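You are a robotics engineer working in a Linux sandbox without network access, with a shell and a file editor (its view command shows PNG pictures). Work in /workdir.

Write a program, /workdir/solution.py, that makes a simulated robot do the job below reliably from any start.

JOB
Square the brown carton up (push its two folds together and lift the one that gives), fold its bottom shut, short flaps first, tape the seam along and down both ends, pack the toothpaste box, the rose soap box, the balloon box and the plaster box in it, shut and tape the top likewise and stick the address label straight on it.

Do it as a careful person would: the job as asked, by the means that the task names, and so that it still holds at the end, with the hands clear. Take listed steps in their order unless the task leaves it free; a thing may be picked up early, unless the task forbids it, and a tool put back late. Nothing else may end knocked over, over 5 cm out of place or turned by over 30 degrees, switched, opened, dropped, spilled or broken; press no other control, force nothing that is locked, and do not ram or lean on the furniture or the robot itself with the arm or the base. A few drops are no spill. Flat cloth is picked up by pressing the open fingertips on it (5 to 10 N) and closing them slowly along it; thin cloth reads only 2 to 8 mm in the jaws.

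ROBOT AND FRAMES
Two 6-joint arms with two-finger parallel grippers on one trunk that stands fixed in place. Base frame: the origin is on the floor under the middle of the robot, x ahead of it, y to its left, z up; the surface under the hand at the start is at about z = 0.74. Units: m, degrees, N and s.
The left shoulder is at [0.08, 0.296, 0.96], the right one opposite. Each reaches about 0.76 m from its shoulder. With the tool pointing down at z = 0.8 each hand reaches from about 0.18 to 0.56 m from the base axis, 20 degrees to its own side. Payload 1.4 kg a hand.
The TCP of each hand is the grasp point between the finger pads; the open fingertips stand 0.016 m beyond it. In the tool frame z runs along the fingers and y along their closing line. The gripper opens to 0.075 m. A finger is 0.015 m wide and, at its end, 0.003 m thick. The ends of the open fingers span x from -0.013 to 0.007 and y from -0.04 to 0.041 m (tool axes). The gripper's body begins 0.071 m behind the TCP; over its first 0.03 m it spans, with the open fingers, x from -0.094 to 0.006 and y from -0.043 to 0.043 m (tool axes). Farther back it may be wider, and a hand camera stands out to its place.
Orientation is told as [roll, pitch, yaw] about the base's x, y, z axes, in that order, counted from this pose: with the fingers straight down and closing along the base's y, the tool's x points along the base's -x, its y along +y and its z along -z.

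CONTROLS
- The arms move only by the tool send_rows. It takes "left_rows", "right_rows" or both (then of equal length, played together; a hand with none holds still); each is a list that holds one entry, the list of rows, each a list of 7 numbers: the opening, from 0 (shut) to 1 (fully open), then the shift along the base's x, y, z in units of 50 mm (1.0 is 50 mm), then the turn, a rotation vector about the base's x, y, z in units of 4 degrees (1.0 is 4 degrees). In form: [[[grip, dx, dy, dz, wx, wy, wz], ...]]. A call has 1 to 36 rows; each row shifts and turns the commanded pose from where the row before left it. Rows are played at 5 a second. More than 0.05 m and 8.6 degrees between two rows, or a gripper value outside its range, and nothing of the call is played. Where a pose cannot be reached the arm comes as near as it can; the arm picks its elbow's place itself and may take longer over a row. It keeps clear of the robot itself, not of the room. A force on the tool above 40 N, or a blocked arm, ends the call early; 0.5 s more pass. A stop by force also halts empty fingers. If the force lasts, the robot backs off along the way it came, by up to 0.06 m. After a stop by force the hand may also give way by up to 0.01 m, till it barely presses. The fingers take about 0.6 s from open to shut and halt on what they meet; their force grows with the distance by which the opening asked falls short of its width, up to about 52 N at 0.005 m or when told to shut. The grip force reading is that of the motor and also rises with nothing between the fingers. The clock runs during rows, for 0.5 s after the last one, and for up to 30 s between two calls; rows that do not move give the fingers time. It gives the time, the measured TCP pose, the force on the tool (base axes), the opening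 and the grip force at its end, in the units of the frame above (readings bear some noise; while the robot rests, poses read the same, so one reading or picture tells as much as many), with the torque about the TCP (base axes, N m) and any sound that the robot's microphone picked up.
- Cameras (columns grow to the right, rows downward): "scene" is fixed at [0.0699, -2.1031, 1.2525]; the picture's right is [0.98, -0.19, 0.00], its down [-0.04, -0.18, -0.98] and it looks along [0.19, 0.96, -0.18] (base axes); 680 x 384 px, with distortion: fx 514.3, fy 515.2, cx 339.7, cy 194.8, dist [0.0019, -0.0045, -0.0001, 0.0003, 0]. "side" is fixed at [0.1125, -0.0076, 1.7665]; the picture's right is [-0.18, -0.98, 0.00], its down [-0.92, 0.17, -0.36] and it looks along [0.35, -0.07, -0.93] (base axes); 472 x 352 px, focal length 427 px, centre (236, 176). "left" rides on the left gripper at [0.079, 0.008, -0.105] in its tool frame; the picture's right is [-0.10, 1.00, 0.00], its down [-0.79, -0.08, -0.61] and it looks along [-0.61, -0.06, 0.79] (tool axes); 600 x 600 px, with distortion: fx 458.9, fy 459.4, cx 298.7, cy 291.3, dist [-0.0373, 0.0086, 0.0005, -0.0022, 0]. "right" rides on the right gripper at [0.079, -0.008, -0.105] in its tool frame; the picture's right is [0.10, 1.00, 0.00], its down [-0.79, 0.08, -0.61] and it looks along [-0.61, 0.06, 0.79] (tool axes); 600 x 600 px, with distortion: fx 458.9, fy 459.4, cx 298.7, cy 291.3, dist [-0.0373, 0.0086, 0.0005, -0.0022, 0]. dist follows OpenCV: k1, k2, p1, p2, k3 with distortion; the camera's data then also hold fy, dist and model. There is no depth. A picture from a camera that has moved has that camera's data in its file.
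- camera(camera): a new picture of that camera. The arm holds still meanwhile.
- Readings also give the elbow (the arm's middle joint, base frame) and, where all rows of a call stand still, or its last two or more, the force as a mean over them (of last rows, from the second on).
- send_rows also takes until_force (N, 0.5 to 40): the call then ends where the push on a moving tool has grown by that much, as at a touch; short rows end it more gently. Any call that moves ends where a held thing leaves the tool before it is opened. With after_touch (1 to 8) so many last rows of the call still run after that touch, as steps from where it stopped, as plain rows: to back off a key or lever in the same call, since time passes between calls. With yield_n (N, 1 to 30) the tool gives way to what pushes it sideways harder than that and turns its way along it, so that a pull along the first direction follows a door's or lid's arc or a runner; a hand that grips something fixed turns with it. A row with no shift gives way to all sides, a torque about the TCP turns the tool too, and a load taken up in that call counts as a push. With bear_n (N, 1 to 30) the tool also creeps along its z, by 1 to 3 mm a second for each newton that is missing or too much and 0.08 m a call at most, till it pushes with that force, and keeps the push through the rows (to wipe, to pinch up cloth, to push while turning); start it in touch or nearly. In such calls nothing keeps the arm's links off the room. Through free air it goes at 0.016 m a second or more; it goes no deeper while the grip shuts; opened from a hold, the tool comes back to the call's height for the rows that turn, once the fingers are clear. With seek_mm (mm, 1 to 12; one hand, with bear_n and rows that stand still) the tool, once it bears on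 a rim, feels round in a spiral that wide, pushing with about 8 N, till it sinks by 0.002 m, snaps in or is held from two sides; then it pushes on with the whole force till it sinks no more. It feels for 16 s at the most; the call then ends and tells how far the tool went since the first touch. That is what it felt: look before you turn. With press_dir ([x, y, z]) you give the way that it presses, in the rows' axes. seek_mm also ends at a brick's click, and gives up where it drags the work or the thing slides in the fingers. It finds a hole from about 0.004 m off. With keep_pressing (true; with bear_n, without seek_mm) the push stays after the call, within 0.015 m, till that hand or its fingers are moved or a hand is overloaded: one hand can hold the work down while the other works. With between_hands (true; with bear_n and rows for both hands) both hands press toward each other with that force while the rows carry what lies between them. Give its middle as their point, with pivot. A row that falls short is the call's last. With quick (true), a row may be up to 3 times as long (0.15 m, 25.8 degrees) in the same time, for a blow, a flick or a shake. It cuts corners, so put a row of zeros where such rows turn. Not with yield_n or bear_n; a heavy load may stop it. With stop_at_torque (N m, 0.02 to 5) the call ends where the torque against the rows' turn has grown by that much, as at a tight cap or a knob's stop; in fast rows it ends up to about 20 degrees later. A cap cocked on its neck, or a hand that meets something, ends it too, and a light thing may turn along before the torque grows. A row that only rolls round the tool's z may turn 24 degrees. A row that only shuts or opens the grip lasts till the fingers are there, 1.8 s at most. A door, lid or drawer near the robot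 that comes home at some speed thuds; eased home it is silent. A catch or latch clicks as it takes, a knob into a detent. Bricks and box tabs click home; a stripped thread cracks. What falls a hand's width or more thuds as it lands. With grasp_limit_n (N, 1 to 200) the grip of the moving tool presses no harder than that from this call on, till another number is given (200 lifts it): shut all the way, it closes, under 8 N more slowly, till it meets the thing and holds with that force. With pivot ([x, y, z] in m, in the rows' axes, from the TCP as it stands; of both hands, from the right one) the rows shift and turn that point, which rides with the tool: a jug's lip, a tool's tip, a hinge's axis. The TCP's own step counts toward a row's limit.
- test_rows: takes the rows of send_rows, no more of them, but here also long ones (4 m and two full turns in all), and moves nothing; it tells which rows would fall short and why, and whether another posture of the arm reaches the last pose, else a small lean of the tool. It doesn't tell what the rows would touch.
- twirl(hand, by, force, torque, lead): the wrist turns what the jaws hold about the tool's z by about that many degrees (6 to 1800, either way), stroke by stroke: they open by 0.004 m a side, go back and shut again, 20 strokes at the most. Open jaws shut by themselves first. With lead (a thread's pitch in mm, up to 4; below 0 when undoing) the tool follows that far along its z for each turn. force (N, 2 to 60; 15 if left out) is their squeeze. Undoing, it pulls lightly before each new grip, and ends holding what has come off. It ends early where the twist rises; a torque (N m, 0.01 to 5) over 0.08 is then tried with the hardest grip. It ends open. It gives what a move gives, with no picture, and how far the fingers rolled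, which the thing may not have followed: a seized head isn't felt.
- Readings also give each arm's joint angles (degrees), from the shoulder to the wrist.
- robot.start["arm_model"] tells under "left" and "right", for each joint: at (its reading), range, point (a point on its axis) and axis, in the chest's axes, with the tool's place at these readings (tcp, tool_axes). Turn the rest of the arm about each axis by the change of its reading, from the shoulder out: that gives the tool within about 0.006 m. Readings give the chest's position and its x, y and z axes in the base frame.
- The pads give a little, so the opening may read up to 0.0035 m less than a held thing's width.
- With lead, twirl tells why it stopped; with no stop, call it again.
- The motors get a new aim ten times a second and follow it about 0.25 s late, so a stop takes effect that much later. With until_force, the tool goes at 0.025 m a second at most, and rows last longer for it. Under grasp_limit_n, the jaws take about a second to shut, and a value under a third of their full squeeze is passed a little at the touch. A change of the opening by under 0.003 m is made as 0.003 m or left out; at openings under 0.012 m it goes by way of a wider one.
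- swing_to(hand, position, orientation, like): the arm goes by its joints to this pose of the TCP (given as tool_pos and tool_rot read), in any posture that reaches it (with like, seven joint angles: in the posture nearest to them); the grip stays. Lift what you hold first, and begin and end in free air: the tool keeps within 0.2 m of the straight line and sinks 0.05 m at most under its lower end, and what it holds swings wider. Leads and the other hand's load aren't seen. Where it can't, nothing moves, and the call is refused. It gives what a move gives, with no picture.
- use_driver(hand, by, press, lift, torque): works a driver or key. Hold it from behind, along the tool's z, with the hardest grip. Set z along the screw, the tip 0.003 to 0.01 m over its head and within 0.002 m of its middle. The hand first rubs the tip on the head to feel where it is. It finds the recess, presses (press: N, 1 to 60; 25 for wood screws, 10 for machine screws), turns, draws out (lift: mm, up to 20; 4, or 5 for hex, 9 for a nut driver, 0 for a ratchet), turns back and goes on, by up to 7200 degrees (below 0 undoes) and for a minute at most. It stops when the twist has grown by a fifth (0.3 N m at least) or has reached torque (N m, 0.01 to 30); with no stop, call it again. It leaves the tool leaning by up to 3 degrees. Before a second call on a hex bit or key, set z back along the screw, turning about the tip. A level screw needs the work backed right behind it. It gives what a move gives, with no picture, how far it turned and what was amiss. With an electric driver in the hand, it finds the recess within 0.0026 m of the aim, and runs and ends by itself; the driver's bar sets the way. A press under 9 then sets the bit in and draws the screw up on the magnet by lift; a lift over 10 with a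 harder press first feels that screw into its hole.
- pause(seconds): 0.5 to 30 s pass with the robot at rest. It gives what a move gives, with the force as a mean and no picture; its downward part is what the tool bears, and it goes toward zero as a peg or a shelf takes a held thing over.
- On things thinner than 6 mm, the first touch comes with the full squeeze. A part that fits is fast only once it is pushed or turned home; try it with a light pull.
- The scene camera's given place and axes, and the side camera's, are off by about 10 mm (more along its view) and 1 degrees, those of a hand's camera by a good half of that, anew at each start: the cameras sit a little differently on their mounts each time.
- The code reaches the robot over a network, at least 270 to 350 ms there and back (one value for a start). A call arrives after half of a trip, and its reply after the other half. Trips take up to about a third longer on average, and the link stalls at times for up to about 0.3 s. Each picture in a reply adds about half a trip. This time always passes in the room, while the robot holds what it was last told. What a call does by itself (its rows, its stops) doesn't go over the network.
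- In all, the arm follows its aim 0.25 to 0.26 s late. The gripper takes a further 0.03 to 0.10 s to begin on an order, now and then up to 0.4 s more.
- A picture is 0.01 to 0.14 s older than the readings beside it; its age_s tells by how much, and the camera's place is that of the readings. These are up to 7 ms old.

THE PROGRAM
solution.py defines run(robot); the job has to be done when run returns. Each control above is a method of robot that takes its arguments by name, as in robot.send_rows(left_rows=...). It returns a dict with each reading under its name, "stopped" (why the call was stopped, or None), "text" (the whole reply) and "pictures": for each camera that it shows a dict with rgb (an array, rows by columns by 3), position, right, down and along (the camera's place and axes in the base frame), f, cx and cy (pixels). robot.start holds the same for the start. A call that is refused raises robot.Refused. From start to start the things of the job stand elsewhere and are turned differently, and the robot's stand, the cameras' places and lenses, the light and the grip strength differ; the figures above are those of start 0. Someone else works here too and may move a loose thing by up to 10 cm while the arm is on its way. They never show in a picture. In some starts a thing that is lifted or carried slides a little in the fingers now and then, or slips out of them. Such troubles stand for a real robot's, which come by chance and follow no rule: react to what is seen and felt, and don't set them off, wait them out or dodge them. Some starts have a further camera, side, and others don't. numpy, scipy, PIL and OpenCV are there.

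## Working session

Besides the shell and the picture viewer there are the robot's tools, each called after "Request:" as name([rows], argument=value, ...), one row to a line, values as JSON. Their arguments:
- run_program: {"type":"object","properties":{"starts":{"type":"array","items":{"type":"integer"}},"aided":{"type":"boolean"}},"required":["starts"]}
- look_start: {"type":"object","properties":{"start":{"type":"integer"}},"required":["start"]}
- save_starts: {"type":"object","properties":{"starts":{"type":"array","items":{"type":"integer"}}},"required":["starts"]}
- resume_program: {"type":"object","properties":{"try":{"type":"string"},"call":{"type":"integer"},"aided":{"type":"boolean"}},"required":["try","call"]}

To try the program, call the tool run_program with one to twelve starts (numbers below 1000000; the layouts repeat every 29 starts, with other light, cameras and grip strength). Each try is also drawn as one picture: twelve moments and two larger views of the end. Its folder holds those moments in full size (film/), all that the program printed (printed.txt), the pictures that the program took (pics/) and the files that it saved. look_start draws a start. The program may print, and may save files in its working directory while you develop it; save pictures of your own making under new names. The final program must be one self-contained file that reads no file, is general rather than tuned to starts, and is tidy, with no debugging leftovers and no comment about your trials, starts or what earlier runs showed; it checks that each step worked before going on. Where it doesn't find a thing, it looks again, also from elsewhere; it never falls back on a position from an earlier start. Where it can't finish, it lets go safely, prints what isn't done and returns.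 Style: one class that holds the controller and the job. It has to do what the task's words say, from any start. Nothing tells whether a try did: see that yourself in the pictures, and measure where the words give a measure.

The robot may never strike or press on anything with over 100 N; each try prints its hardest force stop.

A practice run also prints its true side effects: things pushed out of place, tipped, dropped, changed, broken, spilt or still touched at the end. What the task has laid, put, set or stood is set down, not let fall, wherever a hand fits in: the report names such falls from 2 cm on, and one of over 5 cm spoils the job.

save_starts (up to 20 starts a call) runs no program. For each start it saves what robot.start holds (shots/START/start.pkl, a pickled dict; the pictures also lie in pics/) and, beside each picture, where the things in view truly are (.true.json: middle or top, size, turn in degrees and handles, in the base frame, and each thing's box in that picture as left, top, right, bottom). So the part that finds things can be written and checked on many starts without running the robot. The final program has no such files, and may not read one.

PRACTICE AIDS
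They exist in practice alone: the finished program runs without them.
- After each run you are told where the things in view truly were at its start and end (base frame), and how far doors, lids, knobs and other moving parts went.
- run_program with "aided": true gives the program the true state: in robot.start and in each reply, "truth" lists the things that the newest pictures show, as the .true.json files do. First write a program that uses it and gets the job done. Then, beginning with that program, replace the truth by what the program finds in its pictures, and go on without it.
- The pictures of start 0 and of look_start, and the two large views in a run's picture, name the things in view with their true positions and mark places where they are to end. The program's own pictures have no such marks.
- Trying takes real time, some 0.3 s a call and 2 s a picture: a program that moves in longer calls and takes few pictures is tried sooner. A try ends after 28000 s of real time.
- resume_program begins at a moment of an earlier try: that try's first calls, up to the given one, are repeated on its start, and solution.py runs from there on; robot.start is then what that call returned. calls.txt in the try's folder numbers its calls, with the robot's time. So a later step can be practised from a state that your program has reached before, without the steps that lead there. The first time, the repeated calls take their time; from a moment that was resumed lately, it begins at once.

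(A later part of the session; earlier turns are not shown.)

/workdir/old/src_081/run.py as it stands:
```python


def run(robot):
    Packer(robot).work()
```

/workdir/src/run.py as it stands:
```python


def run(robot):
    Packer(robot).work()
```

```bash
cd /workdir && ls && wc -l src/*.py && cat mk.sh
```

```text
__pycache__
dev
lg.sh
mk.sh
mont.py
old
pics
replies.pkl
rs.py
runs
sh.py
shots
solution.py
src
start0
tmp
v
   113 src/dev.py
   207 src/p0.py
   150 src/p1.py
   287 src/p2.py
   279 src/p3.py
   219 src/p4.py
   186 src/p5.py
   215 src/p6.py
    88 src/p7.py
   112 src/p8.py
     4 src/run.py
  1860 total
#!/bin/bash
# ./mk.sh dev/eN.py ... : program parts + dev layer + experiment;  ./mk.sh final : the finished program
cd /workdir
if [ "$1" = final ]; then cat src/p[0-9]*.py src/run.py > solution.py; else cat src/p[0-9]*.py src/dev.py "$@" > solution.py; fi
python3 -m py_compile solution.py
```

```bash
cd /workdir && cat src/p0*.py src/p2*.py
```

```text
"""Erects, packs, tapes and labels a carton with two arms.

Poses are 4 x 4 matrices in the base frame; lengths are in metres and angles in degrees. Things are modelled as sets of
blocks, which serve both to find them in the hands' pictures and to keep the arms clear of them.
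"""
import itertools
from types import SimpleNamespace

import cv2
import numpy as np
from scipy.optimize import least_squares
from scipy.spatial.transform import Rotation

X, Y, Z = np.eye(3)
TABLE = 0.74

HANDS = {'left': 1, 'right': -1}
SHOULDERS = {h: np.array([0.06, 0.3 * side, 0.96]) for h, side in HANDS.items()}
DOWN = np.diag([-1.0, 1, -1, 1])
TIP = 0.016
JAW = 0.075
JOINT_RANGE = np.array([[-148, 173], [-88, 118], [2, 175], [-88, 88], [2, 178], [-118, 118]], float)
MOTOR_STIFFNESS = np.array([300, 400, 400, 14, 12, 11.0])
LINK_SAG = np.array([0.05, 0.05, 0.13, 0.4, 0.4, 0.4])
# What is to be expected of an arm's errors: six joint offsets, shift and turn of its camera, shift and tilt of its mount.
ARM_ERRORS = [0.6, 0.6, 0.6, 2.5, 2.5, 2.5, 0.004, 0.004, 0.009, 0.45, 0.45, 0.45, 0.006, 0.003, 0.003, 0.3, 0.6]
FINGER_BALLS = np.array([[0, 0.002, 0.011, 0.005], [-0.008, 0.004, -0.006, 0.011], [-0.02, 0.009, -0.029, 0.019],
                         [-0.055, 0.012, -0.048, 0.017], [-0.08, 0.012, -0.058, 0.014]])
PALM_BALLS = np.array([[x, y, -0.074, 0.019] for x in (-0.077, -0.044, -0.011) for y in (-0.03, 0, 0.03)]
                      + [[-0.044, 0, z, 0.034] for z in (-0.11, -0.145, -0.18)])
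CAMERA_BALLS = np.array([[x, 0, -0.125, 0.012] for x in (0.005, 0.022, 0.039, 0.056)] + [[0.087, 0, -0.118, 0.022]])
NOWHERE = np.zeros((1, 4))
# Joint angles from which either hand overlooks its half of the table, varied enough to reveal the arm's errors.
SURVEY = [[20, 0, 140, -25, 60, -95], [45, -5, 140, 20, 130, -75], [40, -10, 105, 65, 80, 10], [15, 50, 50, 65, 45, -45],
          [30, 30, 80, 75, 135, -100], [-30, 0, 120, 75, 55, -70], [-30, 0, 120, 45, 55, 65]]
REST = np.array([-25, -25, 115, 45, 90, 0.0])

# Colour and size of each box, in the order of packing.
BOXES = {'toothpaste box': ('teal', (0.135, 0.038, 0.032)), 'rose soap box': ('pink', (0.082, 0.054, 0.03)),
         'balloon box': ('yellow', (0.072, 0.048, 0.036)), 'plaster box': ('blue', (0.078, 0.05, 0.026))}
# Where each box goes, from the middle of the carton's floor; the third one lies on the first two.
SEATS = dict(zip(BOXES, ((0.034, -0.005), (-0.024, -0.044), (0, -0.036), (-0.024, 0.054))))
# From the middle of the carton's walls to its shut top, and to the gun's roller when that bears on a short wall.
TOP, WALL = 0.053, 0.1355
LABEL = (0.114, 0.076, 0.0004)
FEEDER_TOP = 0.075
HANDLE, ROLL, ROLLER = np.array([[-0.0876, -0.018, 0.029], [0.037, 0.0093, 0.029], [0.1415, -0.0505, 0.029]])

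# Hue, its spread, and the least and greatest strength of each colour, in logarithmic chroma.
COLOURS = {'teal': (185, 19, 0.35, 9), 'pink': (18, 32, 0.2, 9), 'yellow': (-81, 11, 0.45, 9), 'blue': (139, 27, 0.3, 9),
           'brown': (-57, 17, 0.24, 1.5), 'orange': (-70, 16, 0.7, 9), 'green': (214, 40, 0.06, 0.33),
           'white': (0, 180, 0, 0.075)}


# -------------------------------------------------------------------- geometry

def cos(a):
    return np.cos(np.radians(a))


def sin(a):
    return np.sin(np.radians(a))


def length(v):
    return np.linalg.norm(v, axis=-1)


def unit(v):
    return np.asarray(v, float) / np.linalg.norm(v)


def cross(a, b):
    return a[..., [1, 2, 0]] * b[..., [2, 0, 1]] - a[..., [2, 0, 1]] * b[..., [1, 2, 0]]


def level(a):
    """The level unit vector with bearing a."""
    return np.array([cos(a), sin(a), 0.0])


def bearing(v):
    return np.degrees(np.arctan2(v[1], v[0]))


def wrap(a, period=360):
    return (a + period / 2) % period - period / 2


def pose(p=(0, 0, 0), R=np.eye(3)):
    T = np.eye(4)
    T[:3, :3], T[:3, 3] = R, p
    return T


def spun(vector):
    return cv2.Rodrigues(np.radians(vector))[0]


def turn(axis, a, about=(0, 0, 0)):
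    """The rotation by a about an axis through a point."""
    R = spun(unit(axis) * a)
    return pose(about - R @ np.asarray(about, float), R)


def on_table(x, y, yaw):
    return pose((x, y, TABLE)) @ turn(Z, yaw)


def raised(T, height):
    return pose(height * Z) @ T


def aimed(p, z, x=None, y=None):
    """The pose at p with this z axis and its x or y axis as near as may be to the one given."""
    z = unit(z)
    x = unit(cross(y, z) if x is None else x - z * (x @ z))
    return pose(p, np.column_stack([x, cross(z, x), z]))


def tip_at(p, z, x=None, y=None):
    """The tool pose with the fingertips at p."""
    return aimed(p, z, x, y) @ pose(-TIP * Z)


def apply(T, points):
    return np.asarray(points, float) @ T[:3, :3].T + T[:3, 3]


def step(A, B):
    """Shift and rotation vector that lead from pose A to pose B."""
    return B[:3, 3] - A[:3, 3], Rotation.from_matrix(B[:3, :3] @ A[:3, :3].T).as_rotvec(degrees=True)


def close_to(A, B, distance, angle):
    shift, spin = step(A, B)
    return length(shift) < distance and length(spin) < angle


def blend(A, B, k):
    shift, spin = step(A, B)
    return pose(A[:3, 3] + k * shift, spun(k * spin) @ A[:3, :3])


inverse = np.linalg.inv


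def changed(record, **fields):
    return SimpleNamespace(**{**vars(record), **fields})


def block(T, size, at=(0, 0, 0)):
    """A cuboid, as the map from the unit cube."""
    return T @ pose(at, np.diag(size))


def disc(T, radius, height, at):
    return [block(T @ pose(at) @ turn(Z, a), (1.954 * radius, 0.523 * radius, height)) for a in range(0, 180, 30)]


def swollen(blocks, by):
    scale = 1 + 2 * by / np.linalg.norm(blocks[:, :3, :3], axis=1)
    return blocks * np.column_stack([scale, np.ones(len(blocks))])[:, None]


def spots(blocks, pitch, fill=1.0):
    """Points that fill the blocks, or that share of them, about `pitch` apart."""
    rows = lambda size: np.linspace(-fill / 2, fill / 2, int(size / pitch) + 2) if size > 0.006 else [0]
    return np.vstack([apply(B, grid(*map(rows, length(B[:3, :3].T)))) for B in blocks])


def grid(*axes):
    return np.array(list(itertools.product(*axes)))


def balls_at(points, radius):
    return np.column_stack([points, np.broadcast_to(radius, len(points))])


def moved(T, balls):
    return balls_at(apply(T, balls[:, :3]), balls[:, 3])


def gap(balls, others):
    """The least distance between two sets of balls."""
    return (length(balls[:, None, :3] - others[:, :3]) - balls[:, 3:] - others[:, 3]).min()


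def clearance(balls, blocks):
    """The least distance from balls to blocks."""
    size = np.linalg.norm(blocks[:, :3, :3], axis=1)[:, None]
    out = np.abs((balls[:, :3] - blocks[:, None, :3, 3]) @ blocks[:, :3, :3]) / size - size / 2
    return (length(np.maximum(out, 0)) + np.minimum(out.max(2), 0) - balls[:, 3]).min()


def carton_blocks(K, shear, upper, lower):
    """The carton's panels: z along the tube, y along its long walls, and flaps in the order far, left, near, right."""
    across, blocks = 0.085 * level(-shear), []
    for k, (middle, facing) in enumerate(((across, 0), (0.12 * Y, 90 - shear), (-across, 180), (-0.12 * Y, 270 - shear))):
        wall, (width, height) = K @ pose(middle) @ turn(Z, facing) @ pose(0.00175 * X), ((0.24, 0.101), (0.17, 0.094))[k % 2]
        blocks.append(block(wall, (0.0035, width, height)))
        for end, angles in ((0, upper), (180, lower)):
            hinge = wall @ turn(X, end) @ pose(height / 2 * Z) @ turn(Y, -angles[k])
            blocks.append(block(hinge, (0.0035, width - 0.006, 0.0855), 0.04275 * Z))
    return np.array(blocks)


class Packer:
    def __init__(self, robot):
        self.robot, self.reading = robot, robot.start
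        self.random = np.random.default_rng(0)
        self.errors, self.offsets = np.zeros(34), {h: np.zeros(6) for h in HANDS}
        self.bases, self.mounts = {h: np.eye(4) for h in HANDS}, {h: np.eye(4) for h in HANDS}
        self.held = {h: None for h in HANDS}
        self.opening = {h: min(1.0, self.width(h) / JAW) for h in HANDS}
        self.aim, self.sent, self.lens = {}, {}, {}
        self.places, self.fallen, self.misses = {}, set(), []
        # A box's form is its length, width and height as it lies, and the gun's is its roll about its handle.
        self.forms = {'carton': SimpleNamespace(lying=True, shear=87.7, upper=np.zeros(4), lower=np.zeros(4)),
                      'tape gun': 0, 'label': None, **{name: size for name, (_, size) in BOXES.items()}}
        self.table = SimpleNamespace(near=0.15, far=0.8, right=-0.75, left=0.75)
        self.furniture = [block(pose((0, 0, 0.8)), (0.3, 0.8, 0.18)), block(pose((0, 0, 1.2)), (0.16, 0.12, 0.8))]
        self.gun_home = self.parking = None
        self.squaring = self.bench = self.taping = self.landing = self.packing = self.finishing = None
        self.packed, self.labelled = {}, False
        for h in HANDS:
            self.rebase(h)

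    # ---------------------------------------------------------------- kinematics

    def joints(self, h, T):
        """The joint angles for a tool pose; the elbow's is less than 14 where the pose is too far away."""
        T = inverse(self.bases[h]) @ T
        side, x, z = HANDS[h], T[:3, 0], T[:3, 2]
        wrist = T[:3, 3] - 0.1664 * z - 0.044 * x - SHOULDERS[h]
        out = level(bearing(wrist))
        pitch = wrap(bearing((z[2], z @ out)) - 90) + 90
        r, up = wrist @ out - 0.02 - 0.074 * sin(pitch), wrist[2] - 0.074 * cos(pitch)
        bend = np.degrees(np.arccos(np.clip((r * r + up * up - 0.264 ** 2 - 0.2522 ** 2) / (2 * 0.264 * 0.2522), -1, 1)))
        shoulder = bearing((up, r)) - bearing((0.264 + 0.2522 * cos(bend), 0.2522 * sin(bend)))
        x0 = cos(pitch) * out - sin(pitch) * Z
        return np.array([-side * bearing(out), shoulder, bend + 13.76, pitch - shoulder - bend - 13.76,
                         90 + side * np.degrees(np.arcsin(np.clip(z @ cross(Z, out), -1, 1))),
                         -side * bearing((x @ x0, z @ cross(x0, x)))])

    @staticmethod
    def nominal(h, q):
        """Tool pose, points on the six joint axes and those axes, for joint angles q, as the robot reckons them."""
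        side, out = HANDS[h], level(-HANDS[h] * q[0])
        across, link = cross(Z, out), lambda a: sin(a) * out + cos(a) * Z
        shoulder = SHOULDERS[h] + 0.02 * out
        elbow = shoulder + 0.264 * link(q[1])
        forearm = elbow + 0.2522 * link(q[1] + q[2] - 13.76)
        ahead, x0 = link(q[1] + q[2] + q[3]), link(q[1] + q[2] + q[3] + 90)
        wrist = forearm + 0.074 * ahead
        z = sin(q[4]) * ahead - side * cos(q[4]) * across
        x = cos(q[5]) * x0 - side * sin(q[5]) * cross(z, x0)
        return (pose(wrist + 0.1664 * z + 0.044 * x, np.column_stack([x, cross(z, x), z])),
                np.array([SHOULDERS[h], shoulder, elbow, forearm, wrist, wrist]),
                np.array([-side * Z, across, across, across, -side * x0, -side * z]))

    def chain(self, h, q):
        """The same for the arm as it is truly mounted."""
        (T, points, axes), B = self.nominal(h, q), self.bases[h]
        return B @ T, apply(B, points), axes @ B[:3, :3].T

    def limits(self, h):
        low, high = JOINT_RANGE.T + self.offsets[h]
        return np.maximum(low, (-999, -999, 26, -999, -999, -999)), high

    def margin(self, h, *poses):
        """The least distance of any joint from its limits in these poses; negative where one is out of reach."""
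        (low, high), q = self.limits(h), np.array([self.joints(h, T) for T in poses])
        return min((q - low).min(), (high - q).min())

    def reachable(self, h, T):
        """The joint angles for T, or for the nearest pose that the arm can take; the place counts most."""
        q, (low, high) = self.joints(h, T), self.limits(h)
        if min((q - low).min(), (high - q).min()) >= 1.5:
            return q

        def miss(angles):
            shift, spin = step(self.chain(h, angles)[0], T)
            return np.r_[1500 * shift, spin]
        return least_squares(miss, np.clip(q, low + 1.6, high - 1.6), bounds=(low + 1.5, high - 1.5), max_nfev=25).x

    def weights(self, h, q):
        """The torques that the arm's own weight and that of its load put on the joints."""
        T, points, axes = self.chain(h, q)
        torque = lambda at, weight: cross(axes, at - points)[:, 2] * -weight
        own = torque(apply(T, (-0.035, 0, -0.11)), 7.8)
        for k, weight in ((1, 14.7), (2, 9.8), (3, 3.9)):
            own += torque((points[k] + points[k + 1]) / 2, weight) * (np.arange(6) <= k)
        held = self.held[h]
        return own, torque(apply(T @ held.pose, (0.02, 0, 0)), held.weight) if held else np.zeros(6)

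    def motors(self, h):
        return np.delete(self.reading[h + '_joint angles'], 2)

    def tool(self, h):
        """Where the tool truly is: the motors' readings, corrected for their offsets and for the sag of the links."""
        q = self.motors(h) + self.offsets[h]
        return self.chain(h, q + LINK_SAG * sum(self.weights(h, q)))[0]

    def command(self, h, T):
        """The pose to ask of the robot for the tool to come to rest at T."""
        q = self.reachable(h, T)
        own, load = self.weights(h, q)
        q = q - self.offsets[h] - LINK_SAG * (own + load) - np.degrees(load / MOTOR_STIFFNESS)
        return self.nominal(h, np.clip(q, *(JOINT_RANGE + (0.5, -0.5)).T))[0]

    def pushing(self, h, K, T, force=(0, 0, 0), at=TIP * Z):
        """The aim under which the soft arm rests at T while it pushes with this force, both given in the frame K."""
        q = self.reachable(h, K @ T)
        T, points, axes = self.chain(h, q)
        torques = cross(axes, apply(T, at) - points) @ K[:3, :3] @ force
        return self.chain(h, q + np.degrees(torques / MOTOR_STIFFNESS))[0]

    def body(self, h, q, opening=None):
        """Balls (x, y, z, radius) that fill the fingers (the first ten), the hand, the arm and the camera (the last five)."""
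        finger = FINGER_BALLS + (0, JAW / 2 * (self.opening[h] if opening is None else opening), 0, 0)
        T, (_, shoulder, elbow, forearm, wrist, _), axes = self.chain(h, q)
        knee = elbow + 0.06 * cross(unit(forearm - elbow), axes[1])
        return np.vstack([moved(T, np.stack([finger, finger * (1, -1, 1, 1)], 1).reshape(-1, 4)), moved(T, PALM_BALLS),
                          balls_at([wrist + 0.06 * HANDS[h] * axes[4], forearm, elbow], (0.036, 0.04, 0.048)),
                          balls_at(np.linspace(knee, forearm, 7)[1:-1], 0.032),
                          balls_at(np.linspace(shoulder, elbow, 6)[1:-1], 0.042), moved(T, CAMERA_BALLS)])

    def bulk(self, h, q=None, opening=None):
        """The balls of an arm and of what it holds, by default as it stands."""
        q = self.joints(h, self.tool(h)) if q is None else q
        balls, held = self.body(h, q, opening), self.held[h]
        return np.vstack([balls, moved(self.chain(h, q)[0] @ held.pose, held.balls)]) if held else balls

    @staticmethod
    def elbow_room(h, balls):
        """How much nearer a hand may come to its own upper arm and shoulder."""
        arm = np.vstack([balls[30:34], balls_at([SHOULDERS[h], SHOULDERS[h] - 0.05 * Z], 0.05)])
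        return gap(np.vstack([balls[:23], balls[34:]]), arm) - 0.018

    # ---------------------------------------------------------------- motion

    @staticmethod
    def other(h):
        return 'left' if h == 'right' else 'right'

    def fingertip(self, h):
        return apply(self.tool(h), TIP * Z)

    def force(self, h):
        return np.array(self.reading[h + '_force'])

    def width(self, h):
        return self.reading[h + '_gripper_width']

    def rebase(self, h):
        """Takes the place where a free hand has come to rest for its aim."""
        self.aim[h] = self.tool(h)
        self.sent[h] = self.command(h, self.aim[h])

    def play(self, paths, **options):
        """Sends lists of (aim, opening), one list a hand. Returns False where they end at a touch that was asked for."""
        sent, rows = {h: self.sent[h] for h in paths}, []
        for goals in zip(*paths.values()):
            ends = {h: self.command(h, T) for h, (T, _) in zip(paths, goals)}
            steps = {h: step(sent[h], ends[h]) for h in paths}
            n = int(max(max(length(shift) / 0.049, length(spin) / 8.5) for shift, spin in steps.values())) + 1
            rows += n * [{h: [float(v) for v in (opening, *(steps[h][0] / n / 0.05), *(steps[h][1] / n / 4))]
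                          for h, (_, opening) in zip(paths, goals)}]
            sent = ends
        for first in range(0, len(rows), 36):
            self.reading = self.robot.send_rows(**{h + '_rows': [[row[h] for row in rows[first:first + 36]]] for h in paths},
                                                **options)
            stopped = self.reading['stopped']
            if stopped or 'out of reach' in self.reading['text']:
                for h in HANDS if stopped else paths:
                    self.aim[h], self.sent[h] = self.tool(h), self.nominal(h, self.motors(h))[0]
                self.opening.update({h: rows[first][h][0] for h in paths})
                if stopped and 'as much as was asked' in stopped:
                    return False
                raise RuntimeError(stopped or 'an arm cannot get there')
        for h, path in paths.items():
            (self.aim[h], self.opening[h]), self.sent[h] = path[-1], sent[h]
        return True

    def move(self, left=None, right=None, speed=0.03, spin=7, **options):
        """Moves along straight lines, by at most `speed` and `spin` a row.

        A hand's goal is a pose, a (pose, opening), or a list of such, which the hands pass together.
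        """
        goals = {h: g if isinstance(g, list) else [g] for h, g in zip(HANDS, (left, right)) if g is not None}
        paths = {h: [(self.aim[h], self.opening[h])] for h in goals}
        for i in range(max(map(len, goals.values()))):
            leg = {}
            for h, way in goals.items():
                goal, (start, opening) = way[min(i, len(way) - 1)], paths[h][-1]
                leg[h] = (start, *goal) if isinstance(goal, tuple) else (start, goal, opening)
            n = int(max(length(d) / limit for A, B, _ in leg.values() for d, limit in zip(step(A, B), (speed, spin))) + 0.999) or 1
            for h, (A, B, opening) in leg.items():
                paths[h] += [(blend(A, B, k / n), opening) for k in range(1, n + 1)]
        return self.play({h: path[1:] for h, path in paths.items()}, **options)

    def go(self, h, goal, **options):
        return self.move(**{h: goal}, **options)

    def wait(self, seconds):
        self.reading = self.robot.pause(seconds=seconds)

    def set_jaws(self, h, opening, **options):
        self.play({h: [(self.aim[h], opening)] * 2}, **options)

    def grip(self, h, width, force):
        """Shuts the jaws. Returns whether there is something of about this width between them."""
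        self.set_jaws(h, 0, grasp_limit_n=force)
        return max(0.45 * width, 0.85 * width - 0.003) < self.width(h) < max(1.05 * width + 0.004, 0.015)

    def feel(self, h, T, force):
        """Moves toward T till something stops the hand. Returns how far from T that is."""
        for _ in range(5):
            before = self.fingertip(h)
            if self.go(h, T, speed=0.004, until_force=force) or length(self.fingertip(h) - before) < 0.002:
                break
        return length(step(self.tool(h), T)[0])

    def roominess(self, h, blocks, opening=None):
        """A function of an arm's joint angles: its distances from the blocks, the other arm, the table, itself and the trunk."""
        others = self.bulk(self.other(h))

        def room(q):
            balls = self.bulk(h, q, opening)
            return np.array([clearance(balls, blocks), gap(balls, others) - 0.035, (balls[:, 2] - balls[:, 3]).min() - TABLE,
                             2 * self.elbow_room(h, balls), balls[21, 0] - 0.11])
        return room

    def route(self, h, start, goal, room, slack):
        """Joint angles that lead from start to goal through free air, or None. Near its ends the way may be tighter."""
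        ends, (low, high) = [(q, room(q) - slack) for q in (start, goal)], self.limits(h)
        span = lambda a, b: length((a - b) * (1, 1, 0.8, 0.5, 0.5, 0.25))
        free = lambda q: (room(q) >= np.min([had + 0.001 * span(q, end) for end, had in ends], 0, initial=0.025)).all()
        clear = lambda a, b: all(map(free, self.random.permutation(np.linspace(a, b, int(span(a, b) / 2) + 3)[1:-1])))
        if clear(start, goal):
            return [start, goal]
        trees, found = ([[start]], [[goal]]), []
        for attempt in range(900):
            q = start + (goal - start) * self.random.uniform(-0.1, 1.1) + self.random.normal(0, 8 + attempt / 12, 6)
            q = np.clip(q, low + 4, high - 4)
            if free(q):
                ways = [next((way + [q] for way in sorted(tree, key=lambda way: span(way[-1], q))[:3] if clear(way[-1], q)), None)
                        for tree in trees]
                if all(ways):
                    found.append(ways[0] + ways[1][-2::-1])
                for tree, way in zip(trees, ways):
                    tree += [way] if way else []
            if found and attempt + 20 * len(found) > 70:
                return min(found, key=lambda way: sum(map(span, way, way[1:])))

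    def travel(self, h, T, opening=None, blocks=None):
        """Takes a hand to a pose round whatever is in its way."""
        opening = self.opening[h] if opening is None else opening
        blocks = self.obstacles() if blocks is None else blocks
        start, goal = self.reachable(h, self.aim[h]), self.reachable(h, T)
        room = self.roominess(h, blocks, max(opening, self.opening[h]))
        way = self.route(h, start, goal, room, 0.002) or self.route(h, start, goal, room, 0.014)
        if way is None:
            raise RuntimeError(f'no free way for the {h} hand')
        path, pace = [], 0.7 if self.held[h] else 1
        for a, b in zip(way, way[1:]):
            poses = [self.chain(h, q)[0] for q in np.linspace(a, b, 11)]
            n = max(length(d) / limit for A, B in zip(poses, poses[1:]) for d, limit in zip(step(A, B), (0.0044, 0.8)))
            path += [(self.chain(h, q)[0], opening) for q in [*np.linspace(a, b, int(n / pace) + 2)[1:], b]]
        self.play({h: path})

    def retire(self, *hands):
        for h in hands:
            if not close_to(self.aim[h], self.chain(h, REST)[0], 0.02, 5):
                self.travel(h, self.chain(h, REST)[0])

    def bring(self, **goals):
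        """Takes hands to their (pose, opening) while neither is at work; one that has no goal, or is in the way, retires first."""
        for h, (T, opening) in goals.items():
            if len(goals) == 1 or gap(self.bulk(h, self.reachable(h, T), opening), self.bulk(self.other(h))) < 0.05:
                self.retire(self.other(h))
        for h, (T, opening) in goals.items():
            self.travel(h, T, opening)

    def ease(self, h, poses, blocks, opening=None):
        """How well an arm can take these poses: its least room, or its joints' least margin at a millimetre a degree."""
        least = self.margin(h, *poses) / 1000
        for T in poses:
            if least > -0.03:
                balls = self.body(h, self.joints(h, T), opening)
                least = min(least, clearance(balls, blocks), (balls[4:, 2] - balls[4:, 3]).min() - TABLE, self.elbow_room(h, balls))
        return least
```

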